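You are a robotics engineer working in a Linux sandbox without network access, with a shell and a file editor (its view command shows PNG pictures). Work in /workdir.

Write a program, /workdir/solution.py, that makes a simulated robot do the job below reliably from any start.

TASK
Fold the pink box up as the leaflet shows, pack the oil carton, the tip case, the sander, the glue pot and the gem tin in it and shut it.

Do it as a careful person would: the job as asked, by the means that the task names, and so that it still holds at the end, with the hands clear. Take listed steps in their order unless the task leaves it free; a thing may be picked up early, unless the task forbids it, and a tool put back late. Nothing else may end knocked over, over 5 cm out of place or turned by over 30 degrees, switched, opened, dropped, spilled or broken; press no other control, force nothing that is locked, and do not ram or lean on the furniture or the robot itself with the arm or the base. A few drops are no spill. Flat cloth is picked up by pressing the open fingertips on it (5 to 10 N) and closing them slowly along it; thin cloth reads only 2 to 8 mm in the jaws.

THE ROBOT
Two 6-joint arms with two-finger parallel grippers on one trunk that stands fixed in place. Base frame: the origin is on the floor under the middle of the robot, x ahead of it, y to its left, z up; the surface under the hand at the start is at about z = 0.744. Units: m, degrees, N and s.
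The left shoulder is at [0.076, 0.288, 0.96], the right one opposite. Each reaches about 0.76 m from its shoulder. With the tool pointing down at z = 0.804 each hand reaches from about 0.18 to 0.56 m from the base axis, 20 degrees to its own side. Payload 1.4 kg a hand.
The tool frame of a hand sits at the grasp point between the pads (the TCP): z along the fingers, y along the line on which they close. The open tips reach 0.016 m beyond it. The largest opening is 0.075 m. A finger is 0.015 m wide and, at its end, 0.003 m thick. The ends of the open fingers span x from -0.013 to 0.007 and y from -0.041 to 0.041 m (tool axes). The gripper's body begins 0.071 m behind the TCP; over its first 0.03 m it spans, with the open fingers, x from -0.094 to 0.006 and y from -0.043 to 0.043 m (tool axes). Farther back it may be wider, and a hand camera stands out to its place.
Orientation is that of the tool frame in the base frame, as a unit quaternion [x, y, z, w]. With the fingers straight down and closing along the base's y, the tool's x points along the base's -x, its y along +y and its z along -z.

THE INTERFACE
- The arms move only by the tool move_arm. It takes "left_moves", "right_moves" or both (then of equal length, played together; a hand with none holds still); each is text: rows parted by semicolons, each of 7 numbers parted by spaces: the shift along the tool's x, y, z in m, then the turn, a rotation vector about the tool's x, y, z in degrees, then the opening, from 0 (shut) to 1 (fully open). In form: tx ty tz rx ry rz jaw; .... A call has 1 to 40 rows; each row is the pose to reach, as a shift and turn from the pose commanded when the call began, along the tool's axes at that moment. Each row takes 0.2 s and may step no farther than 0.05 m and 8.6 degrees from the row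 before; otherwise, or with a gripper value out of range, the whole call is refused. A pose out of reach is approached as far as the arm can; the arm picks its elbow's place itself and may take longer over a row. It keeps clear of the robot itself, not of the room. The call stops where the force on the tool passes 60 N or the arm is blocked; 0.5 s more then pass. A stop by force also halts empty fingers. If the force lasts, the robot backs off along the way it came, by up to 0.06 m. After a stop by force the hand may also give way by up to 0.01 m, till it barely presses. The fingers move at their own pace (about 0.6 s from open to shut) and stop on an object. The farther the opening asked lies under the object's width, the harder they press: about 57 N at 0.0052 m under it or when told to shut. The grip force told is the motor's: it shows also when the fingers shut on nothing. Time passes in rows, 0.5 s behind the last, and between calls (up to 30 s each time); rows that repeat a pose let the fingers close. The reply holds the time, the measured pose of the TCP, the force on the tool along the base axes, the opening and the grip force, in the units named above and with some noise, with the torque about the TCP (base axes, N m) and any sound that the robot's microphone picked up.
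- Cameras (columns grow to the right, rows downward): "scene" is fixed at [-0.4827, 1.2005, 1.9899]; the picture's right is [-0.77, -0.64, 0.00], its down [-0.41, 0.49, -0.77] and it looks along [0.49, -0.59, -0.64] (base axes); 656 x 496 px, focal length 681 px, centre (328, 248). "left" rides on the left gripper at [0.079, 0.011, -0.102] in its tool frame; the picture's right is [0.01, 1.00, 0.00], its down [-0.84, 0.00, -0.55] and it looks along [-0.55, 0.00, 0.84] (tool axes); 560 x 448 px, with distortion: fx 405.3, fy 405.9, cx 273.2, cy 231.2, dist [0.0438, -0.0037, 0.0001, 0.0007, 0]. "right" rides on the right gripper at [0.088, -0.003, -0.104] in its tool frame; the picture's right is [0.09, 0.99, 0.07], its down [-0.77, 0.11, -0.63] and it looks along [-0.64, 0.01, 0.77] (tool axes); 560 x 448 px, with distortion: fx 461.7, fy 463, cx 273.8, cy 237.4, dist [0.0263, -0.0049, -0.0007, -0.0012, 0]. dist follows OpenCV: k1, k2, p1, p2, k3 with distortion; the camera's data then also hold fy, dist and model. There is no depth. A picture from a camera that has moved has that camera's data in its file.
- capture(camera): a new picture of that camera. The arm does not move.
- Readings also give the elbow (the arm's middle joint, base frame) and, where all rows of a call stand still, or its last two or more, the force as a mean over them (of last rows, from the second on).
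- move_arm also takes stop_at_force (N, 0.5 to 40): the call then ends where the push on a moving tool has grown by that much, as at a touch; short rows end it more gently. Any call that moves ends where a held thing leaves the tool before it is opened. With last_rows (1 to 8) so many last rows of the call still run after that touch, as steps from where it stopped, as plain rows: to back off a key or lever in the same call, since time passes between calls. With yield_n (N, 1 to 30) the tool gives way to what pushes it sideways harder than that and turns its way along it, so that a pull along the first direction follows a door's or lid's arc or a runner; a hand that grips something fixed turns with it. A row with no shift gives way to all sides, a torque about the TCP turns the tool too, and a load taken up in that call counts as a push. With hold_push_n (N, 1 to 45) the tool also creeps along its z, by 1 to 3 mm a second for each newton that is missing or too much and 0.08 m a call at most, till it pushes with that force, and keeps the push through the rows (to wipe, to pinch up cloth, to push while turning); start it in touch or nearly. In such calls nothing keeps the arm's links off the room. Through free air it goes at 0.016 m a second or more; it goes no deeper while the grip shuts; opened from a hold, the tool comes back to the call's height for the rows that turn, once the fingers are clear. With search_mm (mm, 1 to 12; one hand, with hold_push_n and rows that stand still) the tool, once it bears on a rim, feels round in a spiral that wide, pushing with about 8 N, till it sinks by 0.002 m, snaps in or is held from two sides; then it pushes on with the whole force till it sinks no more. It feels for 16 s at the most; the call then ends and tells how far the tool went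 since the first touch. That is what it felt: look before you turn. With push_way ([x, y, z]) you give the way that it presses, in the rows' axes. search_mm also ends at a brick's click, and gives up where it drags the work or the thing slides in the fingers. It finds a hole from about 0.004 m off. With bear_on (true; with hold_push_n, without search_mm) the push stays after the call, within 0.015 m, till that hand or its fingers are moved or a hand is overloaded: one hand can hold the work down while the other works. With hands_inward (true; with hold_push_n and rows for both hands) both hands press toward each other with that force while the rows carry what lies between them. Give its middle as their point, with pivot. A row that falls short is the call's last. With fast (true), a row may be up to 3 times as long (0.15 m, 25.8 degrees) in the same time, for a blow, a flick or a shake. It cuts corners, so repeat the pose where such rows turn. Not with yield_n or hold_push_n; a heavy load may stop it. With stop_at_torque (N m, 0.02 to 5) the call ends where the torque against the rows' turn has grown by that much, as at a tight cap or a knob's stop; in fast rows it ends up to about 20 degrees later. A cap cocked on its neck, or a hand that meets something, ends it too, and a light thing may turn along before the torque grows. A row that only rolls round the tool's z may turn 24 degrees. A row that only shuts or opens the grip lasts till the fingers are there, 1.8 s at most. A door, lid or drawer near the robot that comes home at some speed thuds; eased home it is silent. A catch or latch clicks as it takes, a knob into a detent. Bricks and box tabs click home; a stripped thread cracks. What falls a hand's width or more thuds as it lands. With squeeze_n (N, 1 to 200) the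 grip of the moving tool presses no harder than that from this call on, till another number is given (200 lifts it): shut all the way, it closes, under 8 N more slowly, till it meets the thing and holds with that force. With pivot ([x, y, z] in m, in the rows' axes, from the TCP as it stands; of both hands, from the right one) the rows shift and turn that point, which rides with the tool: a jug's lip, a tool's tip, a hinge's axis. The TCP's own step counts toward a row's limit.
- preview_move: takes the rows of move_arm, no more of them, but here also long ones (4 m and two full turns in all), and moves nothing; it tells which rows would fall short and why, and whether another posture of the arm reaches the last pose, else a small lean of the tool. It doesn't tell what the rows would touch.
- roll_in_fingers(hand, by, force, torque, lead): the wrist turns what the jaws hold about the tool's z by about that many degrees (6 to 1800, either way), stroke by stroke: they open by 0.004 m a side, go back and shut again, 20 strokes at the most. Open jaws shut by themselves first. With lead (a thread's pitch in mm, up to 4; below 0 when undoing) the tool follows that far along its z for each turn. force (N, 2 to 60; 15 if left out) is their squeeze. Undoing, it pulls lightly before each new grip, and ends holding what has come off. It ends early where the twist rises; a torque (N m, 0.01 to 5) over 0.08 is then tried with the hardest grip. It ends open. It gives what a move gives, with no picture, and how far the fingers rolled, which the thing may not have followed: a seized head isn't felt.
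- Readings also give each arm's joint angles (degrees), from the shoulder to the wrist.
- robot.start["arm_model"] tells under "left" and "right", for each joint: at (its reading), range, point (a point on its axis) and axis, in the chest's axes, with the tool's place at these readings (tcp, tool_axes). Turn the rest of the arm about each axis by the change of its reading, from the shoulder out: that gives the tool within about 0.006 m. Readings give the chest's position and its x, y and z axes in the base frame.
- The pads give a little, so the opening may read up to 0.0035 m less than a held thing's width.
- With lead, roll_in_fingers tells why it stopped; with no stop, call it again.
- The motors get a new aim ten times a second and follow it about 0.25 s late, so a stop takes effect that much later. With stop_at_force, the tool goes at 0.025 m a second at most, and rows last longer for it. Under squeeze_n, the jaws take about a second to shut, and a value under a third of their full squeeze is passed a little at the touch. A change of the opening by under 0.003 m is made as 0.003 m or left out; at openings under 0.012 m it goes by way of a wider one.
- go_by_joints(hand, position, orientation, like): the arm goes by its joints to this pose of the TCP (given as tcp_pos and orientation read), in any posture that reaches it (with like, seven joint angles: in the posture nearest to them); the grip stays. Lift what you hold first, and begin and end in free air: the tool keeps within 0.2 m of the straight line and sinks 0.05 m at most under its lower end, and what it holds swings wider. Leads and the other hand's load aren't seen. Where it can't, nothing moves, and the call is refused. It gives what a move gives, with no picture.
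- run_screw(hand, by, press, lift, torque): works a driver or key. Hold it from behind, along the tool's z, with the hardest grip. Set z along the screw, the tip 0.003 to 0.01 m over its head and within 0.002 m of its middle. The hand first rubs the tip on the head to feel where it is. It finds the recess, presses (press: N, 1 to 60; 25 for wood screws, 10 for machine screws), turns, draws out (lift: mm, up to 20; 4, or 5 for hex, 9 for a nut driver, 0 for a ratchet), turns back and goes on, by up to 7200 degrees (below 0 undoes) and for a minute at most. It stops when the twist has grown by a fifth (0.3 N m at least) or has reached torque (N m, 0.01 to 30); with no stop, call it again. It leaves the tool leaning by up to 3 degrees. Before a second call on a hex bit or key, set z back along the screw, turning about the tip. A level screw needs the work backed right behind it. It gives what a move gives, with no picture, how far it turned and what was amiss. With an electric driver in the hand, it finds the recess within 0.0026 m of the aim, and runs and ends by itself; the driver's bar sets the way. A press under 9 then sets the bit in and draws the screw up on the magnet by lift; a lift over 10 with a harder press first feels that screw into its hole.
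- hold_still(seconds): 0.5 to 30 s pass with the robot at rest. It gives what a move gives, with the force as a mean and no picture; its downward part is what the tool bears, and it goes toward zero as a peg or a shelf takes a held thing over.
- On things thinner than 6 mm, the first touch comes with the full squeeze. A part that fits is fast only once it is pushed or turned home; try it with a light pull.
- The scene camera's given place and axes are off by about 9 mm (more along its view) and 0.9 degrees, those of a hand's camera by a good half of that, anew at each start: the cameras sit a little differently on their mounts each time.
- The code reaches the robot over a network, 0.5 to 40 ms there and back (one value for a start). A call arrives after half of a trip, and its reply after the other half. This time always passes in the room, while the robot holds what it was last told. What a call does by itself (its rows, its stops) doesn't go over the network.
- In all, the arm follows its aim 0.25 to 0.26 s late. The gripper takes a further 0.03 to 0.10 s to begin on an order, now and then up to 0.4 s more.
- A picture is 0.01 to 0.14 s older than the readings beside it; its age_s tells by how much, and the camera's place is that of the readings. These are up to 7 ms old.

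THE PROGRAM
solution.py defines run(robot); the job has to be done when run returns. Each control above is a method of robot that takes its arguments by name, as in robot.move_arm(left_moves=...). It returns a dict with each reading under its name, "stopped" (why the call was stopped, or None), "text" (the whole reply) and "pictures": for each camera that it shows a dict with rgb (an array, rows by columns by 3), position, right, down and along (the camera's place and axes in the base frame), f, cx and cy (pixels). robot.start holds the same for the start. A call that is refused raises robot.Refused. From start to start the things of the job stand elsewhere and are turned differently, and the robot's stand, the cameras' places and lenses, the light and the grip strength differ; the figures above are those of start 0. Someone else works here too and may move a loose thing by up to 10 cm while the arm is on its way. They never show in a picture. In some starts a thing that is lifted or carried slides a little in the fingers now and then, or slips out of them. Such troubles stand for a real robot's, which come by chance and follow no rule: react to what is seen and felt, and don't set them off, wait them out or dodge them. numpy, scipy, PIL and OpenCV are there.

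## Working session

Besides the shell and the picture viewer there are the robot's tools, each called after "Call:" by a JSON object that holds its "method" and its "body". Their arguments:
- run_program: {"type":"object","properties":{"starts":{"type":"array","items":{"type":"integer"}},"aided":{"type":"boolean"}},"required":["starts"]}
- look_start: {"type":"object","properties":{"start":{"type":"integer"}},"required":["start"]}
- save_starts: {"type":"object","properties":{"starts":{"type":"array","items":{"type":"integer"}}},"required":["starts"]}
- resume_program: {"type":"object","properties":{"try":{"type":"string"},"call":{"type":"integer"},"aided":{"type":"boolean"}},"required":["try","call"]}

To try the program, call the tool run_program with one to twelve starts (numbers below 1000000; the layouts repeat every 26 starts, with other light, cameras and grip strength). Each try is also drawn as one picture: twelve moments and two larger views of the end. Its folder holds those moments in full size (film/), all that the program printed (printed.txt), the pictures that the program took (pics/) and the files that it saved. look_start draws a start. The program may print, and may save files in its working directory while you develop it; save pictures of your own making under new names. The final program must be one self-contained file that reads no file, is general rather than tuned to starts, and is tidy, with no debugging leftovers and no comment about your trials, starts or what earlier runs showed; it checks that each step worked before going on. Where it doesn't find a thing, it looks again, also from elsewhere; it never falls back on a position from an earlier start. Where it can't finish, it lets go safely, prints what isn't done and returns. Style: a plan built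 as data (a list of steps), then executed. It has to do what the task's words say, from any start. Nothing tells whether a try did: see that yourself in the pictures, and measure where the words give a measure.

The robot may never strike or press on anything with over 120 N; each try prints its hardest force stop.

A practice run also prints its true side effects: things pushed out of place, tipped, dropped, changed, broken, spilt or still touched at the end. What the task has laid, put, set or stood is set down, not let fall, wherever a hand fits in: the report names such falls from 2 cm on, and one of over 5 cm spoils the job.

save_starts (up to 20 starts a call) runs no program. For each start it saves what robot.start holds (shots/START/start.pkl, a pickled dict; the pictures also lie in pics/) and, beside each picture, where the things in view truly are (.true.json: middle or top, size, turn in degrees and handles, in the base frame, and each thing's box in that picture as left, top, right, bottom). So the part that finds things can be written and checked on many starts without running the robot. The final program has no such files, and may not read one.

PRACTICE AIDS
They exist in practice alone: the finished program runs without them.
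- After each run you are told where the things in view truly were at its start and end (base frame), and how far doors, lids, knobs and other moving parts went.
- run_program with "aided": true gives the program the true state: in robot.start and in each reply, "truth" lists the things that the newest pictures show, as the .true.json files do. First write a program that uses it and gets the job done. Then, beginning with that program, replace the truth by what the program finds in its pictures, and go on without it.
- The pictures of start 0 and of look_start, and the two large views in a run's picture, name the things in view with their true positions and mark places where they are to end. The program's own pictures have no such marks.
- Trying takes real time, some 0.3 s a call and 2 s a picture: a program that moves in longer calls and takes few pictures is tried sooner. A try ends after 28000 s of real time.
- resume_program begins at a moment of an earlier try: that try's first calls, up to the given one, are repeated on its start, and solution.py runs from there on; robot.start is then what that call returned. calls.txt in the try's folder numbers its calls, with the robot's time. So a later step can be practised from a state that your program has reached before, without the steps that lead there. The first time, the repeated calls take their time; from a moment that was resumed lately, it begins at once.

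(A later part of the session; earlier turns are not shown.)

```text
Not done: fold in the left back ear; fold and lock the front wall; raise the back wall; fold in the left wing; fold in the right wing; fold in the flap; pack the oil carton; pack the tip case; pack the sander; pack the glue pot; pack the gem tin; shut the lid

start 213: the program ran to its end; ended at 1268 s after 901 calls; force stops 0; side effects: none; picture: runs/158_start213/film.png
truly, at the start (base frame, m): pink box middle [0.463, 0.114, 0.742], turned -84.0 degrees; oil carton middle [0.548, -0.236, 0.758], turned 41.0 degrees; pink box inside top [0.465, 0.115, 0.744], turned -84.0 degrees; tip case middle [0.488, -0.221, 0.757], turned -121.0 degrees; sander middle [0.447, -0.2, 0.758], turned 60.0 degrees; glue pot middle [0.396, -0.16, 0.757], turned 28.0 degrees; gem tin middle [0.372, -0.09, 0.757], turned 9.0 degrees; kit goods board middle [0.445, -0.178, 0.745], turned -130.0 degrees; pink box inner wall middle [0.309, 0.097, 0.742], turned to 0.0 degrees (shut 90.0, open 0.0); pink box wall top middle [0.336, 0.1, 0.742], turned to -0.0 degrees (shut 90.0, open 0.0); pink box front wall middle [0.363, 0.103, 0.742], turned to -0.0 degrees (shut 90.0, open 0.0); pink box right front ear middle [0.374, -0.017, 0.742], turned to -0.0 degrees (shut 90.0, open 0.0); pink box left front ear middle [0.348, 0.223, 0.742], turned to -0.0 degrees (shut 90.0, open 0.0); pink box right side middle [0.476, -0.006, 0.742], turned to 0.0 degrees (shut 90.0, open 0.0); pink box left side middle [0.45, 0.234, 0.742], turned to 0.0 degrees (shut 90.0, open 0.0); pink box right back ear middle [0.576, 0.006, 0.742], turned to 0.0 degrees (shut 90.0, open 0.0)
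truly, at the end (base frame, m): pink box middle [0.369, 0.09, 0.742], turned -20.0 degrees; pink box wall top middle [0.343, 0.021, 0.79], turned to 87.1 degrees (shut 90.0, open 0.0); pink box lid middle [0.371, 0.097, 0.791], turned to 91.9 degrees (shut 90.0, open 0.0); pink box lid flap middle [0.346, 0.029, 0.772], turned to 87.7 degrees (shut 90.0, open 0.0); pink box inner wall middle [0.345, 0.025, 0.767], turned to 92.0 degrees (shut 90.0, open 0.0); pink box front wall middle [0.342, 0.018, 0.766], turned to 89.4 degrees (shut 90.0, open 0.0); pink box left back ear middle [0.329, 0.183, 0.766], turned to 89.4 degrees (shut 90.0, open 0.0); pink box left lid wing middle [0.287, 0.124, 0.773], turned to 99.8 degrees (shut 90.0, open 0.0); pink box back wall middle [0.396, 0.163, 0.766], turned to 87.3 degrees (shut 90.0, open 0.0); pink box left side middle [0.278, 0.123, 0.766], turned to 90.2 degrees (shut 90.0, open 0.0); pink box right lid wing middle [0.454, 0.063, 0.773], turned to 99.6 degrees (shut 90.0, open 0.0); pink box right side middle [0.459, 0.057, 0.766], turned to 90.2 degrees (shut 90.0, open 0.0); kit goods board middle [0.446, -0.182, 0.745], turned -129.0 degrees
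truly, parts that move: pink box inner wall turns from 90 (shut) to 0 (open) degrees: 0 at the start, 0 to 121.5 on the way, 92 at the end; pink box wall top turns from 90 (shut) to 0 (open) degrees: -0 at the start, -0 to 98.2 on the way, 87.1 at the end; pink box front wall turns from 90 (shut) to 0 (open) degrees: -0 at the start, -2 to 91.1 on the way, 89.4 at the end; pink box right front ear turns from 90 (shut) to 0 (open) degrees: -0 at the start, -24.4 to 172 on the way, 89.6 at the end; pink box left front ear turns from 90 (shut) to 0 (open) degrees: -0 at the start, -19.6 to 172 on the way, 89.6 at the end; pink box right side turns from 90 (shut) to 0 (open) degrees: 0 at the start, 0 to 144.9 on the way, 90.2 at the end; pink box left side turns from 90 (shut) to 0 (open) degrees: 0 at the start, 0 to 143.1 on the way, 90.2 at the end; pink box right back ear turns from 90 (shut) to 0 (open) degrees: 0 at the start, -24.4 to 172 on the way, 89.4 at the end
The box is folded, packed and shut.

start 214: the program ran to its end; ended at 1192 s after 834 calls; force stops 0; side effects: none; picture: runs/158_start214/film.png
truly, at the start (base frame, m): pink box middle [0.398, 0.118, 0.749], turned -105.0 degrees; oil carton middle [0.387, -0.199, 0.767], turned -55.0 degrees; pink box inside top [0.4, 0.118, 0.751], turned -105.0 degrees; tip case middle [0.44, -0.146, 0.766], turned -24.0 degrees; sander middle [0.358, -0.243, 0.767], turned -49.0 degrees; glue pot middle [0.333, -0.284, 0.766], turned 0.0 degrees; gem tin middle [0.237, -0.274, 0.767], turned 65.0 degrees; kit goods board middle [0.363, -0.219, 0.753], turned -51.0 degrees; pink box right front ear middle [0.267, 0.029, 0.749], turned to -0.0 degrees (shut 90.0, open 0.0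); pink box front wall middle [0.301, 0.145, 0.749], turned to -0.0 degrees (shut 90.0, open 0.0); pink box wall top middle [0.275, 0.152, 0.749], turned to -0.0 degrees (shut 90.0, open 0.0); pink box right side middle [0.366, 0.002, 0.749], turned to 0.0 degrees (shut 90.0, open 0.0); pink box inner wall middle [0.249, 0.16, 0.749], turned to 0.0 degrees (shut 90.0, open 0.0); pink t-shirt middle [0.634, -0.318, 0.792], its own corners (two of the hem, then the upper outer ends) [[0.54, -0.319, 0.751], [0.645, -0.3, 0.75], [0.544, -0.441, 0.76], [0.569, -0.253, 0.749]], the middle of its top edge [0.741, -0.357, 0.753], 12% lying open; pink box right back ear middle [0.463, -0.025, 0.749], turned to 0.0 degrees (shut 90.0, open 0.0); pink box left front ear middle [0.332, 0.262, 0.749], turned to -0.0 degrees (shut 90.0, open 0.0)
truly, at the end (base frame, m): pink box middle [0.358, 0.101, 0.749], turned -21.0 degrees; pink box wall top middle [0.332, 0.032, 0.798], turned to 89.6 degrees (shut 90.0, open 0.0); pink box lid flap middle [0.335, 0.04, 0.782], turned to 88.2 degrees (shut 90.0, open 0.0); pink box lid middle [0.36, 0.108, 0.799], turned to 91.2 degrees (shut 90.0, open 0.0); pink box inner wall middle [0.333, 0.036, 0.774], turned to 89.6 degrees (shut 90.0, open 0.0); pink box front wall middle [0.33, 0.029, 0.774], turned to 89.4 degrees (shut 90.0, open 0.0); pink box left back ear middle [0.318, 0.195, 0.774], turned to 89.4 degrees (shut 90.0, open 0.0); pink box back wall middle [0.385, 0.174, 0.774], turned to 87.2 degrees (shut 90.0, open 0.0); pink box left lid wing middle [0.274, 0.137, 0.781], turned to 93.0 degrees (shut 90.0, open 0.0); pink box left side middle [0.267, 0.135, 0.774], turned to 89.7 degrees (shut 90.0, open 0.0); pink box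 right lid wing middle [0.444, 0.073, 0.781], turned to 92.7 degrees (shut 90.0, open 0.0); pink box right side middle [0.448, 0.067, 0.774], turned to 90.3 degrees (shut 90.0, open 0.0); kit goods board middle [0.355, -0.229, 0.753], turned -51.0 degrees; leaflet middle [0.621, 0.473, 0.881], turned -86.0 degrees
truly, parts that move: pink box right front ear turns from 90 (shut) to 0 (open) degrees: -0 at the start, -24.5 to 172 on the way, 89.6 at the end; pink box front wall turns from 90 (shut) to 0 (open) degrees: -0 at the start, -1.1 to 91.1 on the way, 89.4 at the end; pink box wall top turns from 90 (shut) to 0 (open) degrees: -0 at the start, -0 to 98.7 on the way, 89.6 at the end; pink box right side turns from 90 (shut) to 0 (open) degrees: 0 at the start, 0 to 145 on the way, 90.3 at the end; pink box inner wall turns from 90 (shut) to 0 (open) degrees: 0 at the start, 0 to 113.6 on the way, 89.6 at the end; pink box right back ear turns from 90 (shut) to 0 (open) degrees: 0 at the start, -24.5 to 172 on the way, 89.4 at the end; pink box left front ear turns from 90 (shut) to 0 (open) degrees: -0 at the start, -26.9 to 172 on the way, 89.6 at the end; pink box left side turns from 90 (shut) to 0 (open) degrees: 0 at the start, 0 to 145.8 on the way, 89.7 at the end
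The box is folded, packed and shut.

start 215: the program ran to its end; ended at 1249 s after 903 calls; force stops 0; side effects: none; picture: runs/158_start215/film.png
truly, at the start (base frame, m): pink box middle [0.393, 0.118, 0.743], turned -94.0 degrees; oil carton middle [0.419, -0.286, 0.761], turned 7.0 degrees; pink box inside top [0.395, 0.118, 0.745], turned -94.0 degrees; tip case middle [0.385, -0.242, 0.76], turned 12.0 degrees; sander middle [0.383, -0.169, 0.76], turned -157.0 degrees; glue pot middle [0.345, -0.136, 0.76], turned 142.0 degrees; gem tin middle [0.349, -0.086, 0.76], turned -23.0 degrees; kit goods board middle [0.37, -0.194, 0.746], turned -163.0 degrees; pink box right front ear middle [0.282, 0.005, 0.743], turned to -0.0 degrees (shut 90.0, open 0.0); pink box wall top middle [0.265, 0.127, 0.743], turned to -0.0 degrees (shut 90.0, open 0.0); pink box inner wall middle [0.238, 0.129, 0.743], turned to -0.0 degrees (shut 90.0, open 0.0); pink box front wall middle [0.293, 0.125, 0.743], turned to -0.0 degrees (shut 90.0, open 0.0); pink box right side middle [0.384, -0.002, 0.743], turned to 0.0 degrees (shut 90.0, open 0.0); pink box left front ear middle [0.3, 0.246, 0.743], turned to -0.0 degrees (shut 90.0, open 0.0); pink box right back ear middle [0.484, -0.01, 0.743], turned to 0.0 degrees (shut 90.0, open 0.0); pink box left side middle [0.402, 0.238, 0.743], turned to 0.0 degrees (shut 90.0, open 0.0)
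truly, at the end (base frame, m): pink box middle [0.355, 0.086, 0.743], turned -18.0 degrees; pink box inside top [0.356, 0.088, 0.745], turned -18.0 degrees; pink box wall top middle [0.333, 0.016, 0.791], turned to 87.1 degrees (shut 90.0, open 0.0); pink box lid middle [0.357, 0.093, 0.791], turned to 92.6 degrees (shut 90.0, open 0.0); pink box left back ear middle [0.311, 0.177, 0.767], turned to 89.4 degrees (shut 90.0, open 0.0); pink box lid flap middle [0.335, 0.024, 0.772], turned to 87.0 degrees (shut 90.0, open 0.0); pink box inner wall middle [0.334, 0.02, 0.768], turned to 92.0 degrees (shut 90.0, open 0.0); pink box front wall middle [0.332, 0.013, 0.767], turned to 89.4 degrees (shut 90.0, open 0.0); pink box left lid wing middle [0.269, 0.118, 0.773], turned to 92.3 degrees (shut 90.0, open 0.0); pink box back wall middle [0.379, 0.16, 0.767], turned to 87.4 degrees (shut 90.0, open 0.0); pink box left side middle [0.263, 0.115, 0.767], turned to 90.4 degrees (shut 90.0, open 0.0); pink box right lid wing middle [0.443, 0.062, 0.773], turned to 93.6 degrees (shut 90.0, open 0.0); pink box right side middle [0.447, 0.057, 0.767], turned to 90.6 degrees (shut 90.0, open 0.0); kit goods board middle [0.373, -0.194, 0.746], turned -164.0 degrees
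truly, parts that move: pink box right front ear turns from 90 (shut) to 0 (open) degrees: -0 at the start, -27.7 to 172 on the way, 89.6 at the end; pink box wall top turns from 90 (shut) to 0 (open) degrees: -0 at the start, -0 to 98.3 on the way, 87.1 at the end; pink box inner wall turns from 90 (shut) to 0 (open) degrees: -0 at the start, -0 to 122 on the way, 92 at the end; pink box front wall turns from 90 (shut) to 0 (open) degrees: -0 at the start, -2.9 to 91.2 on the way, 89.4 at the end; pink box right side turns from 90 (shut) to 0 (open) degrees: 0 at the start, 0 to 146.1 on the way, 90.6 at the end; pink box left front ear turns from 90 (shut) to 0 (open) degrees: -0 at the start, -27.5 to 172 on the way, 89.6 at the end; pink box right back ear turns from 90 (shut) to 0 (open) degrees: 0 at the start, -27.7 to 172 on the way, 89.4 at the end; pink box left side turns from 90 (shut) to 0 (open) degrees: 0 at the start, 0 to 146 on the way, 90.4 at the end
The box is folded, packed and shut.

start 216: the program ran to its end; ended at 1468 s after 1015 calls; force stops 0; side effects: none; picture: runs/158_start216/film.png
truly, at the start (base frame, m): pink box middle [0.391, 0.229, 0.749], turned -79.0 degrees; oil carton middle [0.375, 0.027, 0.765], turned -145.0 degrees; pink box inside top [0.392, 0.229, 0.75], turned -79.0 degrees; tip case middle [0.417, -0.021, 0.764], turned -160.0 degrees; sander middle [0.464, -0.09, 0.765], turned -126.0 degrees; glue pot middle [0.533, -0.086, 0.764], turned 135.0 degrees; gem tin middle [0.513, -0.15, 0.765], turned 76.0 degrees; pink box front wall middle [0.292, 0.21, 0.749], turned to -0.0 degrees (shut 90.0, open 0.0); pink box wall top middle [0.265, 0.205, 0.749], turned to -0.0 degrees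 (shut 90.0, open 0.0); pink box inner wall middle [0.238, 0.2, 0.749], turned to -0.0 degrees (shut 90.0, open 0.0); pink box right front ear middle [0.312, 0.092, 0.749], turned to -0.0 degrees (shut 90.0, open 0.0); pink box right side middle [0.413, 0.11, 0.749], turned to 0.0 degrees (shut 90.0, open 0.0); pink box left front ear middle [0.268, 0.328, 0.749], turned to -0.0 degrees (shut 90.0, open 0.0); pink box left side middle [0.368, 0.347, 0.749], turned to 0.0 degrees (shut 90.0, open 0.0); pink box back wall middle [0.49, 0.247, 0.749], turned to -0.0 degrees (shut 90.0, open 0.0); pink box right back ear middle [0.511, 0.129, 0.749], turned to 0.0 degrees (shut 90.0, open 0.0)
truly, at the end (base frame, m): pink box middle [0.368, 0.177, 0.749], turned -6.0 degrees; pink box wall top middle [0.36, 0.104, 0.797], turned to 85.7 degrees (shut 90.0, open 0.0); pink box lid middle [0.369, 0.184, 0.797], turned to 92.5 degrees (shut 90.0, open 0.0); pink box lid flap middle [0.361, 0.112, 0.778], turned to 87.1 degrees (shut 90.0, open 0.0); pink box inner wall middle [0.361, 0.107, 0.774], turned to 93.4 degrees (shut 90.0, open 0.0); pink box left front ear middle [0.294, 0.111, 0.773], turned to 89.6 degrees (shut 90.0, open 0.0); pink box front wall middle [0.36, 0.1, 0.773], turned to 89.4 degrees (shut 90.0, open 0.0); pink box left lid wing middle [0.278, 0.19, 0.779], turned to 92.7 degrees (shut 90.0, open 0.0); pink box left side middle [0.272, 0.187, 0.773], turned to 90.2 degrees (shut 90.0, open 0.0); pink box left back ear middle [0.307, 0.257, 0.773], turned to 89.4 degrees (shut 90.0, open 0.0); pink box back wall middle [0.376, 0.254, 0.773], turned to 87.4 degrees (shut 90.0, open 0.0); pink box right lid wing middle [0.458, 0.171, 0.779], turned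 to 97.3 degrees (shut 90.0, open 0.0); pink box right side middle [0.464, 0.167, 0.773], turned to 90.3 degrees (shut 90.0, open 0.0); kit goods board middle [0.459, -0.053, 0.752], turned 44.0 degrees
truly, parts that move: pink box front wall turns from 90 (shut) to 0 (open) degrees: -0 at the start, -0.7 to 91.2 on the way, 89.4 at the end; pink box wall top turns from 90 (shut) to 0 (open) degrees: -0 at the start, -0 to 92.2 on the way, 85.7 at the end; pink box inner wall turns from 90 (shut) to 0 (open) degrees: -0 at the start, -0 to 112.4 on the way, 93.4 at the end; pink box right front ear turns from 90 (shut) to 0 (open) degrees: -0 at the start, -26 to 172 on the way, 89.6 at the end; pink box right side turns from 90 (shut) to 0 (open) degrees: 0 at the start, 0 to 145.5 on the way, 90.3 at the end; pink box left front ear turns from 90 (shut) to 0 (open) degrees: -0 at the start, -7.6 to 172 on the way, 89.6 at the end; pink box left side turns from 90 (shut) to 0 (open) degrees: 0 at the start, 0 to 143.5 on the way, 90.2 at the end; pink box back wall turns from 90 (shut) to 0 (open) degrees: -0 at the start, -0.9 to 90.7 on the way, 87.4 at the end
The box is folded, packed and shut.

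start 217: the program ran to its end; ended at 1311 s after 919 calls; force stops 0; side effects: none; picture: runs/158_start217/film.png
truly, at the start (base frame, m): pink box middle [0.435, 0.111, 0.733], turned -93.0 degrees; oil carton middle [0.59, -0.158, 0.75], turned 111.0 degrees; pink box inside top [0.436, 0.111, 0.734], turned -93.0 degrees; tip case middle [0.511, -0.152, 0.749], turned 88.0 degrees; sander middle [0.46, -0.131, 0.749], turned 105.0 degrees; glue pot middle [0.414, -0.155, 0.749], turned -68.0 degrees; gem tin middle [0.382, -0.063, 0.749], turned -90.0 degrees; pink box front wall middle [0.334, 0.117, 0.733], turned to -0.0 degrees (shut 90.0, open 0.0); pink box wall top middle [0.307, 0.118, 0.733], turned to -0.0 degrees (shut 90.0, open 0.0); pink box inner wall middle [0.28, 0.119, 0.733], turned to 0.0 degrees (shut 90.0, open 0.0); pink box right front ear middle [0.326, -0.004, 0.733], turned to -0.0 degrees (shut 90.0, open 0.0); pink box right side middle [0.428, -0.009, 0.733], turned to 0.0 degrees (shut 90.0, open 0.0); pink box left front ear middle [0.339, 0.237, 0.733], turned to -0.0 degrees (shut 90.0, open 0.0); pink box left side middle [0.441, 0.232, 0.733], turned to 0.0 degrees (shut 90.0, open 0.0); pink box back wall middle [0.535, 0.106, 0.733], turned to -0.0 degrees (shut 90.0, open 0.0); pink box right back ear middle [0.528, -0.015, 0.733], turned to 0.0 degrees (shut 90.0, open 0.0)
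truly, at the end (base frame, m): pink box middle [0.353, 0.083, 0.733], turned -20.0 degrees; pink box wall top middle [0.328, 0.014, 0.781], turned to 89.9 degrees (shut 90.0, open 0.0); pink box lid middle [0.356, 0.09, 0.781], turned to 92.3 degrees (shut 90.0, open 0.0); pink box left back ear middle [0.313, 0.176, 0.757], turned to 89.4 degrees (shut 90.0, open 0.0); pink box lid flap middle [0.331, 0.022, 0.762], turned to 87.2 degrees (shut 90.0, open 0.0); pink box inner wall middle [0.329, 0.018, 0.757], turned to 89.3 degrees (shut 90.0, open 0.0); pink box front wall middle [0.327, 0.011, 0.757], turned to 89.4 degrees (shut 90.0, open 0.0); pink box left front ear middle [0.264, 0.038, 0.757], turned to 89.6 degrees (shut 90.0, open 0.0); pink box left lid wing middle [0.269, 0.119, 0.763], turned to 93.3 degrees (shut 90.0, open 0.0); pink box back wall middle [0.38, 0.156, 0.757], turned to 87.3 degrees (shut 90.0, open 0.0); pink box left side middle [0.262, 0.117, 0.757], turned to 89.6 degrees (shut 90.0, open 0.0); pink box right lid wing middle [0.44, 0.056, 0.763], turned to 93.4 degrees (shut 90.0, open 0.0); pink box right side middle [0.444, 0.05, 0.757], turned to 90.1 degrees (shut 90.0, open 0.0); kit goods board middle [0.475, -0.141, 0.736], turned -111.0 degrees
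truly, parts that move: pink box front wall turns from 90 (shut) to 0 (open) degrees: -0 at the start, -1.6 to 91.4 on the way, 89.4 at the end; pink box wall top turns from 90 (shut) to 0 (open) degrees: -0 at the start, -0 to 97.5 on the way, 89.9 at the end; pink box inner wall turns from 90 (shut) to 0 (open) degrees: 0 at the start, 0 to 120.5 on the way, 89.3 at the end; pink box right front ear turns from 90 (shut) to 0 (open) degrees: -0 at the start, -25.5 to 172 on the way, 89.6 at the end; pink box right side turns from 90 (shut) to 0 (open) degrees: 0 at the start, 0 to 145.3 on the way, 90.1 at the end; pink box left front ear turns from 90 (shut) to 0 (open) degrees: -0 at the start, -27.9 to 172 on the way, 89.6 at the end; pink box left side turns from 90 (shut) to 0 (open) degrees: 0 at the start, 0 to 146.5 on the way, 89.6 at the end; pink box back wall turns from 90 (shut) to 0 (open) degrees: -0 at the start, -1.4 to 90.6 on the way, 87.3 at the end
The box is folded, packed and shut.

start 218: the program ran to its end; ended at 1451 s after 1055 calls; force stops 0; side effects: none; picture: runs/158_start218/film.png
truly, at the start (base frame, m): pink box middle [0.38, 0.153, 0.738], turned -79.0 degrees; oil carton middle [0.572, -0.078, 0.754], turned 77.0 degrees; pink box inside top [0.381, 0.153, 0.739], turned -79.0 degrees; tip case middle [0.512, -0.09, 0.753], turned 87.0 degrees; sander middle [0.446, -0.109, 0.754], turned -120.0 degrees; glue pot middle [0.375, -0.122, 0.754], turned -83.0 degrees; gem tin middle [0.345, -0.063, 0.755], turned 113.0 degrees; pink box front wall middle [0.281, 0.133, 0.738], turned to -0.0 degrees (shut 90.0, open 0.0); pink box wall top middle [0.254, 0.128, 0.738], turned to -0.0 degrees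 (shut 90.0, open 0.0); pink box inner wall middle [0.228, 0.122, 0.738], turned to -0.0 degrees (shut 90.0, open 0.0); pink box right front ear middle [0.303, 0.014, 0.738], turned to -0.0 degrees (shut 90.0, open 0.0); pink box right side middle [0.403, 0.034, 0.738], turned to 0.0 degrees (shut 90.0, open 0.0); pink box left front ear middle [0.256, 0.251, 0.738], turned to -0.0 degrees (shut 90.0, open 0.0); pink box left side middle [0.356, 0.271, 0.738], turned to 0.0 degrees (shut 90.0, open 0.0); pink box back wall middle [0.479, 0.172, 0.738], turned to -0.0 degrees (shut 90.0, open 0.0); pink box right back ear middle [0.502, 0.054, 0.738], turned to 0.0 degrees (shut 90.0, open 0.0)
truly, at the end (base frame, m): pink box middle [0.356, 0.105, 0.738], turned -20.0 degrees; pink box wall top middle [0.331, 0.036, 0.786], turned to 88.1 degrees (shut 90.0, open 0.0); pink box lid middle [0.358, 0.111, 0.786], turned to 92.4 degrees (shut 90.0, open 0.0); pink box lid flap middle [0.333, 0.043, 0.767], turned to 87.2 degrees (shut 90.0, open 0.0); pink box left back ear middle [0.316, 0.198, 0.762], turned to 89.4 degrees (shut 90.0, open 0.0); pink box inner wall middle [0.332, 0.039, 0.762], turned to 91.1 degrees (shut 90.0, open 0.0); pink box front wall middle [0.329, 0.032, 0.762], turned to 89.4 degrees (shut 90.0, open 0.0); pink box back wall middle [0.383, 0.178, 0.762], turned to 87.4 degrees (shut 90.0, open 0.0); pink box left lid wing middle [0.272, 0.14, 0.768], turned to 94.0 degrees (shut 90.0, open 0.0); pink box left side middle [0.265, 0.138, 0.762], turned to 89.9 degrees (shut 90.0, open 0.0); pink box right lid wing middle [0.443, 0.077, 0.768], turned to 92.5 degrees (shut 90.0, open 0.0); pink box right side middle [0.446, 0.071, 0.762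], turned to 90.2 degrees (shut 90.0, open 0.0); kit goods board middle [0.467, -0.097, 0.741], turned -86.0 degrees
truly, parts that move: pink box front wall turns from 90 (shut) to 0 (open) degrees: -0 at the start, -0.4 to 91.3 on the way, 89.4 at the end; pink box wall top turns from 90 (shut) to 0 (open) degrees: -0 at the start, -0 to 98.5 on the way, 88.1 at the end; pink box inner wall turns from 90 (shut) to 0 (open) degrees: -0 at the start, -0 to 122.5 on the way, 91.1 at the end; pink box right front ear turns from 90 (shut) to 0 (open) degrees: -0 at the start, -24.1 to 172 on the way, 89.6 at the end; pink box right side turns from 90 (shut) to 0 (open) degrees: 0 at the start, 0 to 144.8 on the way, 90.2 at the end; pink box left front ear turns from 90 (shut) to 0 (open) degrees: -0 at the start, -24.9 to 172 on the way, 89.6 at the end; pink box left side turns from 90 (shut) to 0 (open) degrees: 0 at the start, 0 to 145.1 on the way, 89.9 at the end; pink box back wall turns from 90 (shut) to 0 (open) degrees: -0 at the start, -0.8 to 90.7 on the way, 87.4 at the end
back wall: a pose was out of reach
tip case: the tip case has slipped out
sander: the fingers missed the sander
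The box is folded, packed and shut.

start 219: the program ran to its end; ended at 1447 s after 1013 calls; force stops 0; side effects: none; picture: runs/158_start219/film.png
truly, at the start (base frame, m): pink box middle [0.395, 0.171, 0.739], turned -84.0 degrees; oil carton middle [0.435, -0.043, 0.755], turned 101.0 degrees; pink box inside top [0.397, 0.171, 0.74], turned -84.0 degrees; tip case middle [0.494, -0.051, 0.755], turned -64.0 degrees; sander middle [0.552, -0.029, 0.756], turned 148.0 degrees; glue pot middle [0.333, -0.014, 0.755], turned -30.0 degrees; gem tin middle [0.384, -0.095, 0.755], turned -144.0 degrees; pink box front wall middle [0.295, 0.16, 0.739], turned to -0.0 degrees (shut 90.0, open 0.0); pink box wall top middle [0.268, 0.157, 0.739], turned to -0.0 degrees (shut 90.0, open 0.0); pink box inner wall middle [0.241, 0.154, 0.739], turned to -0.0 degrees (shut 90.0, open 0.0); pink box left side middle [0.382, 0.291, 0.739], turned to 0.0 degrees (shut 90.0, open 0.0); pink box right side middle [0.409, 0.051, 0.739], turned to 0.0 degrees (shut 90.0, open 0.0); pink box left front ear middle [0.28, 0.279, 0.739], turned to -0.0 degrees (shut 90.0, open 0.0); pink box back wall middle [0.495, 0.183, 0.739], turned to -0.0 degrees (shut 90.0, open 0.0); pink box right front ear middle [0.307, 0.04, 0.739], turned to -0.0 degrees (shut 90.0, open 0.0); pink box left back ear middle [0.481, 0.302, 0.739], turned to 0.0 degrees (shut 90.0, open 0.0)
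truly, at the end (base frame, m): pink box middle [0.363, 0.135, 0.739], turned -20.0 degrees; pink box wall top middle [0.337, 0.066, 0.787], turned to 88.5 degrees (shut 90.0, open 0.0); pink box lid flap middle [0.34, 0.074, 0.765], turned to 86.2 degrees (shut 90.0, open 0.0); pink box front wall middle [0.336, 0.063, 0.763], turned to 89.4 degrees (shut 90.0, open 0.0); pink box inner wall middle [0.338, 0.07, 0.764], turned to 90.7 degrees (shut 90.0, open 0.0); pink box lid middle [0.365, 0.142, 0.786], turned to 93.5 degrees (shut 90.0, open 0.0); pink box left back ear middle [0.323, 0.228, 0.763], turned to 89.5 degrees (shut 90.0, open 0.0); pink box left lid wing middle [0.279, 0.171, 0.767], turned to 93.9 degrees (shut 90.0, open 0.0); pink box back wall middle [0.39, 0.208, 0.763], turned to 87.5 degrees (shut 90.0, open 0.0); pink box left side middle [0.273, 0.168, 0.763], turned to 90.7 degrees (shut 90.0, open 0.0); pink box right lid wing middle [0.45, 0.107, 0.767], turned to 91.4 degrees (shut 90.0, open 0.0); pink box right side middle [0.453, 0.102, 0.763], turned to 91.0 degrees (shut 90.0, open 0.0); kit goods board middle [0.447, -0.052, 0.742], turned -89.0 degrees
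truly, parts that move: pink box front wall turns from 90 (shut) to 0 (open) degrees: -0 at the start, -0.4 to 91.3 on the way, 89.4 at the end; pink box wall top turns from 90 (shut) to 0 (open) degrees: -0 at the start, -0 to 97.6 on the way, 88.5 at the end; pink box inner wall turns from 90 (shut) to 0 (open) degrees: -0 at the start, -0 to 119.8 on the way, 90.7 at the end; pink box left side turns from 90 (shut) to 0 (open) degrees: 0 at the start, 0 to 142.9 on the way, 90.7 at the end; pink box right side turns from 90 (shut) to 0 (open) degrees: 0 at the start, 0 to 144.3 on the way, 91 at the end; pink box left front ear turns from 90 (shut) to 0 (open) degrees: -0 at the start, -19.1 to 172 on the way, 89.6 at the end; pink box back wall turns from 90 (shut) to 0 (open) degrees: -0 at the start, -1.3 to 90.7 on the way, 87.5 at the end; pink box right front ear turns from 90 (shut) to 0 (open) degrees: -0 at the start, -22.8 to 172 on the way, 89.6 at the end
right back ear: a pose was out of reach
The box is folded, packed and shut.

start 230: the program ran to its end; ended at 1464 s after 1086 calls; force stops 0; side effects: none; picture: runs/158_start230/film.png
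truly, at the start (base frame, m): pink box middle [0.478, 0.217, 0.734], turned -90.0 degrees; oil carton middle [0.571, -0.018, 0.75], turned 103.0 degrees; pink box inside top [0.48, 0.217, 0.735], turned -90.0 degrees; tip case middle [0.633, -0.009, 0.749], turned -90.0 degrees; sander middle [0.498, -0.004, 0.75], turned -69.0 degrees; glue pot middle [0.382, 0.022, 0.75], turned 91.0 degrees; gem tin middle [0.436, -0.002, 0.749], turned -61.0 degrees; pink box wall top middle [0.35, 0.217, 0.734], turned to -0.0 degrees (shut 90.0, open 0.0); pink box inner wall middle [0.323, 0.217, 0.734], turned to 0.0 degrees (shut 90.0, open 0.0); pink box front wall middle [0.377, 0.217, 0.734], turned to -0.0 degrees (shut 90.0, open 0.0); pink box right front ear middle [0.376, 0.096, 0.734], turned to -0.0 degrees (shut 90.0, open 0.0); pink box left front ear middle [0.375, 0.337, 0.734], turned to -0.0 degrees (shut 90.0, open 0.0); pink box right side middle [0.478, 0.096, 0.734], turned to 0.0 degrees (shut 90.0, open 0.0); pink box left side middle [0.478, 0.338, 0.734], turned to 0.0 degrees (shut 90.0, open 0.0); pink box back wall middle [0.579, 0.217, 0.734], turned to -0.0 degrees (shut 90.0, open 0.0); kit goods board middle [0.516, -0.001, 0.737], turned -88.0 degrees
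truly, at the end (base frame, m): pink box middle [0.354, 0.186, 0.734], turned -9.0 degrees; pink box inside top [0.354, 0.188, 0.735], turned -9.0 degrees; pink box wall top middle [0.342, 0.113, 0.782], turned to 86.4 degrees (shut 90.0, open 0.0); pink box lid middle [0.355, 0.193, 0.779], turned to 94.5 degrees (shut 90.0, open 0.0); pink box inner wall middle [0.343, 0.117, 0.759], turned to 92.8 degrees (shut 90.0, open 0.0); pink box front wall middle [0.341, 0.11, 0.758], turned to 89.4 degrees (shut 90.0, open 0.0); pink box lid flap middle [0.343, 0.122, 0.757], turned to 85.2 degrees (shut 90.0, open 0.0); pink box left back ear middle [0.297, 0.27, 0.757], turned to 89.5 degrees (shut 90.0, open 0.0); pink box left lid wing middle [0.266, 0.205, 0.761], turned to 97.8 degrees (shut 90.0, open 0.0); pink box back wall middle [0.366, 0.263, 0.758], turned to 87.5 degrees (shut 90.0, open 0.0); pink box left side middle [0.259, 0.201, 0.758], turned to 90.5 degrees (shut 90.0, open 0.0); pink box right lid wing middle [0.444, 0.176, 0.761], turned to 92.7 degrees (shut 90.0, open 0.0); pink box right side middle [0.449, 0.171, 0.758], turned to 90.0 degrees (shut 90.0, open 0.0); kit goods board middle [0.517, 0.0, 0.737], turned -88.0 degrees
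truly, parts that move: pink box wall top turns from 90 (shut) to 0 (open) degrees: -0 at the start, -0.3 to 96.1 on the way, 86.4 at the end; pink box inner wall turns from 90 (shut) to 0 (open) degrees: 0 at the start, 0 to 112.6 on the way, 92.8 at the end; pink box front wall turns from 90 (shut) to 0 (open) degrees: -0 at the start, -0.7 to 91.2 on the way, 89.4 at the end; pink box right front ear turns from 90 (shut) to 0 (open) degrees: -0 at the start, -23.4 to 172 on the way, 89.6 at the end; pink box left front ear turns from 90 (shut) to 0 (open) degrees: -0 at the start, -24.6 to 172 on the way, 89.6 at the end; pink box right side turns from 90 (shut) to 0 (open) degrees: 0 at the start, 0 to 144.6 on the way, 90 at the end; pink box left side turns from 90 (shut) to 0 (open) degrees: 0 at the start, 0 to 145 on the way, 90.5 at the end; pink box back wall turns from 90 (shut) to 0 (open) degrees: -0 at the start, -0.9 to 90.6 on the way, 87.5 at the end
The box is folded, packed and shut.

start 231: the program ran to its end; ended at 1700 s after 1816 calls; force stops 0; side effects: none; picture: runs/158_start231/film.png
truly, at the start (base frame, m): pink box middle [0.378, 0.195, 0.743], turned -90.0 degrees; oil carton middle [0.448, -0.096, 0.76], turned -19.0 degrees; pink box inside top [0.38, 0.195, 0.745], turned -90.0 degrees; tip case middle [0.476, -0.049, 0.759], turned 174.0 degrees; sander middle [0.483, 0.014, 0.76], turned 16.0 degrees; glue pot middle [0.426, -0.236, 0.759], turned 151.0 degrees; gem tin middle [0.474, -0.175, 0.76], turned -121.0 degrees; pink box front wall middle [0.278, 0.194, 0.743], turned to -0.0 degrees (shut 90.0, open 0.0); pink box right side middle [0.379, 0.074, 0.743], turned to 0.0 degrees (shut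 90.0, open 0.0); pink box wall top middle [0.25, 0.194, 0.743], turned to -0.0 degrees (shut 90.0, open 0.0); pink box back wall middle [0.479, 0.195, 0.743], turned to -0.0 degrees (shut 90.0, open 0.0); pink box right front ear middle [0.277, 0.073, 0.743], turned to -0.0 degrees (shut 90.0, open 0.0); pink box inner wall middle [0.223, 0.194, 0.743], turned to -0.0 degrees (shut 90.0, open 0.0); pink box right back ear middle [0.479, 0.075, 0.743], turned to 0.0 degrees (shut 90.0, open 0.0); pink box left side middle [0.377, 0.315, 0.743], turned to 0.0 degrees (shut 90.0, open 0.0); pink box left front ear middle [0.275, 0.314, 0.743], turned to -0.0 degrees (shut 90.0, open 0.0)
truly, at the end (base frame, m): pink box middle [0.297, 0.221, 0.743], turned -121.0 degrees; oil carton middle [0.296, 0.159, 0.753], turned 58.0 degrees; pink box inside top [0.299, 0.22, 0.745], turned -121.0 degrees; tip case middle [0.294, 0.255, 0.753], turned -121.0 degrees; sander middle [0.331, 0.232, 0.754], turned 59.0 degrees; glue pot middle [0.26, 0.193, 0.753], turned -69.0 degrees; gem tin middle [0.262, 0.202, 0.77], turned 18.0 degrees; pink box lid flap middle [0.389, 0.166, 0.93], turned to 65.7 degrees (shut 90.0, open 0.0); pink box right lid wing middle [0.335, 0.093, 0.854], turned to 94.1 degrees (shut 90.0, open 0.0); pink box lid middle [0.397, 0.161, 0.849], turned to 37.8 degrees (shut 90.0, open 0.0); pink box wall top middle [0.234, 0.259, 0.791], turned to 86.9 degrees (shut 90.0, open 0.0); pink box left lid wing middle [0.429, 0.248, 0.854], turned to 93.6 degrees (shut 90.0, open 0.0); pink box inner wall middle [0.238, 0.257, 0.768], turned to 92.2 degrees (shut 90.0, open 0.0); pink box front wall middle [0.231, 0.261, 0.767], turned to 89.4 degrees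 (shut 90.0, open 0.0); pink box right side middle [0.248, 0.138, 0.767], turned to 90.5 degrees (shut 90.0, open 0.0); pink box right back ear middle [0.324, 0.125, 0.767], turned to 92.4 degrees (shut 90.0, open 0.0)
truly, parts that move: pink box front wall turns from 90 (shut) to 0 (open) degrees: -0 at the start, -0.7 to 91.2 on the way, 89.4 at the end; pink box right side turns from 90 (shut) to 0 (open) degrees: 0 at the start, 0 to 144.2 on the way, 90.5 at the end; pink box wall top turns from 90 (shut) to 0 (open) degrees: -0 at the start, -0 to 90.8 on the way, 86.9 at the end; pink box back wall turns from 90 (shut) to 0 (open) degrees: -0 at the start, -1.3 to 69.3 on the way, 46.6 at the end; pink box right front ear turns from 90 (shut) to 0 (open) degrees: -0 at the start, -22.4 to 172 on the way, 89.6 at the end; pink box inner wall turns from 90 (shut) to 0 (open) degrees: -0 at the start, -0 to 115.2 on the way, 92.2 at the end; pink box right back ear turns from 90 (shut) to 0 (open) degrees: 0 at the start, -22.3 to 172 on the way, 92.4 at the end; pink box left side turns from 90 (shut) to 0 (open) degrees: 0 at the start, 0 to 143.7 on the way, 90.1 at the end
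right wing: the fingers missed the right wing
tip case: the tip case is not to be seen from close by
sander: the sander is not where it was
gem tin: the gem tin is nowhere to be seen
Not done: pack the gem tin; shut the lid
```

```bash
cd /workdir
cat src/a_head.py src/j_*.py
```

```text
"""Fold the pink mailer box as its leaflet shows, pack the five goods and shut the lid."""
import re
from contextlib import contextmanager, suppress
from copy import copy
from dataclasses import dataclass, field, replace
from functools import cached_property, partial
from itertools import cycle, islice, repeat

import cv2
import numpy as np
from scipy.linalg import block_diag
from scipy.ndimage import map_coordinates
from scipy.optimize import approx_fprime, least_squares
from scipy.spatial.transform import Rotation

HANDS = ("left", "right")
OTHER = {"left": "right", "right": "left"}
SIGN = {"left": 1, "right": -1}
X, Y, Z = np.eye(3)
DOWN = np.diag([-1.0, 1.0, -1.0])
TIP = np.array([-0.003, 0.0, 0.016])  # middle of the fingertips, tool axes
OPENING = 0.075
TABLE = 0.744  # nominal height; the cameras measure it


class Failed(Exception):
    """A step could not be brought to its end."""


def rot(axis, degrees):
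    """Rotation matrix about a unit axis; an array of angles gives a stack of them."""
    a = np.radians(np.asarray(degrees, float))[..., None, None]
    k = np.cross(np.eye(3), axis)
    return np.eye(3) + np.sin(a) * k + (1 - np.cos(a)) * (k @ k)


def rotvec(matrix):
    return Rotation.from_matrix(matrix).as_rotvec()


def unrotvec(vector):
    return Rotation.from_rotvec(vector).as_matrix()


def unit(vectors):
    return vectors / (np.linalg.norm(vectors, axis=-1, keepdims=True) + 1e-12)


def grid(*ranges):
    """Every combination of the ranges' values, as one flat array for each range."""
    return [values.ravel() for values in np.meshgrid(*ranges, indexing="ij")]


def wrap(degrees, period=360):
    return (degrees + period / 2) % period - period / 2


def heading(vector):
    return np.degrees(np.arctan2(vector[1], vector[0]))


def attitude(azimuth, tilt, roll=0):
    """Tool axes with the fingers tilted from straight down toward an azimuth, then rolled."""
    return rot(Z, azimuth) @ rot(Y, -np.asarray(tilt)) @ rot(Z, roll) @ DOWN




class Job:
    """What is known of the work, and the doings that all steps share."""

    def __init__(self, robot):
        self.rig = Rig(robot)
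        self.eyes, self.planner = Eyes(self.rig), Planner(self.rig)
        self.box = Box(np.array([0.4, 0.15, TABLE]), 0)  # where to look first
        self.goods = {}  # where each thing to pack was last seen
        self.unseen = {}  # where a close look has failed to show a thing
        self.carried = set()  # things that a hand has held, and that may so be in the box
        self.packed = {}  # where each packed thing lies, in the box's own axes
        self.begun = []  # hands and joint angles with which the latest move began
        self.achieved = set()

    @property
    def loose(self):
        """The creases that are bent, and not locked by the front wall's tabs."""
        locked = LOCKED if "front wall" in self.achieved else ()
        return [name for name, angle in self.box.angles.items() if abs(angle) > 3 and name not in locked]

    def choose(self, boxes, strokes):
        """Cost, route and ways of the best pair of candidates that the robot's own check allows."""
        for cost, ways in islice(self.planner.ranking(boxes, strokes), 7):
            route, price = self.planner.route({h: way[0] for h, way in ways.items()}, boxes[0])
            if price < 2 and all(self.rig.allows(route, ways, spare) for spare in (0.005, 0)):
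                return cost, route, ways
        return np.inf, None, None

    def engage(self, choice):
        """Bring the hands to the beginnings of the chosen ways."""
        _, route, ways = choice
        if not ways:
            raise Failed("the hands find no room")
        self.begun = list(zip(HANDS, route[-1]))
        self.rig.travel(route, {h: way[0] for h, way in ways.items()})
        return next(iter(ways)), *ways.values()

    def cheapest(self, drafts):
        return min((self.choose(*draft) for draft in drafts), key=lambda choice: choice[0])

    def viewer(self, hand, target, count=1, swing=0, dip=60):
        return viewing(hand, self.eyes.mount[hand], target, swing - 50 * SIGN[hand], count, dip)

    def pictures(self, targets, swing=0, dip=60):
        self.engage(self.choose([self.box], [self.viewer(h, target, 1, swing, dip) for h, target in zip(HANDS, targets)]))
        return [self.eyes.take(camera) for camera in Eyes.CAMERAS]

    def adopt(self, box, share):
        if share > Eyes.ENOUGH:
            self.box, self.planner.table = box, box.origin[2] - CARD / 2
        return share > Eyes.ENOUGH

    def look(self, *creases):
        """Find the box's place and the angles of these creases, from elsewhere if need be."""
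        best = 0
        for swing, wanted in ((0, 0.7), (30, Eyes.SURE), (-30, Eyes.ENOUGH)):
            middles = [self.box.place(name, PANELS[name].outline.mean(0)) for name in creases]
            targets, views = [np.mean([self.box.rim.mean(0), *middles * 3], 0)] * 2, []
            if "inner wall" in creases:  # which may stand edge-on to the usual views
                views += self.pictures(targets, 20 - swing, 38)
            views += self.pictures(targets, swing)
            box = self.eyes.search(views, self.eyes.relocate(views[-3:], self.box) if swing else self.box, creases)
            box, share = self.eyes.fit(views, box, sorted({*creases, *self.loose}))
            if share > best - 0.05 and self.adopt(box, share):
                best = max(best, share)
            if best > wanted:
                return
        raise Failed("the box is not to be made out")

    def glance(self, *creases):
        """Follow a small shift of the box and the folding of these creases, with the hands where they are."""
        views, box = [self.eyes.take(camera) for camera in Eyes.CAMERAS], self.box
        for name in creases:
            box = self.eyes.scan(views, box, name)
        if not self.adopt(*self.eyes.fit(views, box, sorted({*creases, *self.loose}), (20, 12, 8, 5, 3))):
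            raise Failed("the box is not where it was")
        if np.abs(self.box.rim - box.rim).max() > 0.04:
            raise Failed("the box has moved")

    def stand(self, draft, station):
        """Choose how to do a move. If it can't be done well here, first shift the box toward the station."""
        choice = self.cheapest(draft(self.box, h) for h in HANDS)
        here = np.r_[self.box.origin[:2], self.box.turn]
        least, goal = choice[0] + self.planner.overhang(here) + min(self.planner.crowding(self.box, here), 1) - 0.5, None
        for count, box in enumerate(self.planner.stations(self.box, station) if least > 0.5 else ()):
            cost = self.cheapest(draft(box, h) for h in HANDS)[0]
            if cost < least:
                least, goal = cost, box
            if least < 0.6 + 0.1 * count:
                break
        if goal:
            self.shift(goal)
            return self.cheapest(draft(self.box, h) for h in HANDS * 2)
        return choice

    def shift(self, goal):
        """Move the box: by a side if one stands, else with fingertips on its floor."""
        path = self.planner.path(self.box, goal)[0]
        boxes = [path[0]] * 2 + path + [path[-1]] * 2
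        strokes = [gripping(h, boxes, side_grip(side), [0.45] * 2 + [0] * len(path) + [0.45] * 2)
                   for h in HANDS for side in self.box.standing]
        hand, way, _ = self.engage(self.cheapest(
            (boxes, [stroke, self.viewer(OTHER[stroke.hand], self.box.origin, len(boxes))])
            for stroke in strokes or [sliding(h, boxes) for h in HANDS]))
        self.rig.move({hand: way[1:3]}, rows=4)
        self.rig.move({hand: [aim.shifted(0.004 * Z) if strokes else aim for aim in way[2:-2]]}, 0.06)
        self.rig.move({hand: way[-3:]}, rows=3)
        self.box = goal
        self.look()

    @contextmanager
    def holding(self, draft, station):
        """One hand holds the box while the other does a move. Gives that hand, its way and the holder's.

        The draft makes the box's states and both hands' strokes from a box and the working hand."""
        hand, way, hold = self.engage(self.stand(draft, station))
        planned = self.box
        self.rig.move({OTHER[hand]: hold[1:4]}, 0.06, 4)
        self.glance()
        way, hold = ([aim.carried(planned, self.box) for aim in aims] for aims in (way, hold))
        yield hand, way, hold
        self.rig.move({OTHER[hand]: hold[2::-1]}, rows=3)

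    def let_go(self):
        """Open what grips and draw both hands back along their fingers."""
        rig = self.rig
        rig.relax()
        rig.squeeze, top = 200, self.box.rim[:, 2].max() + 0.03
        opened = {h: replace(aim, jaw=min(1, aim.jaw + 0.25)) for h, aim in rig.aim.items()}
        with suppress(Failed):
            rig.move(opened, rows=3)
            rig.move({h: backed(aim, 0.06 * (aim.at[2] < top)) for h, aim in opened.items()})
        rig.relax()

    def expect(self, hand, least, most, complaint):
        if not least < self.rig.gap(hand) < most:
            raise Failed(complaint)

    def recover(self, subject):
        """Let go, and see what has become of the box before the hands go elsewhere."""
        self.planner.shunned += self.begun
        self.let_go()
        creases = [name for name in PANELS if name in subject]
        for chain in (FRONT, BACK):
            if any(chain[0] in lineage(name) for name in creases):
                creases = dict.fromkeys((*chain, *creases))
        for see in (self.glance, self.look) if "blank" in self.achieved else ():
            with suppress(Failed):
                see(*creases)
```

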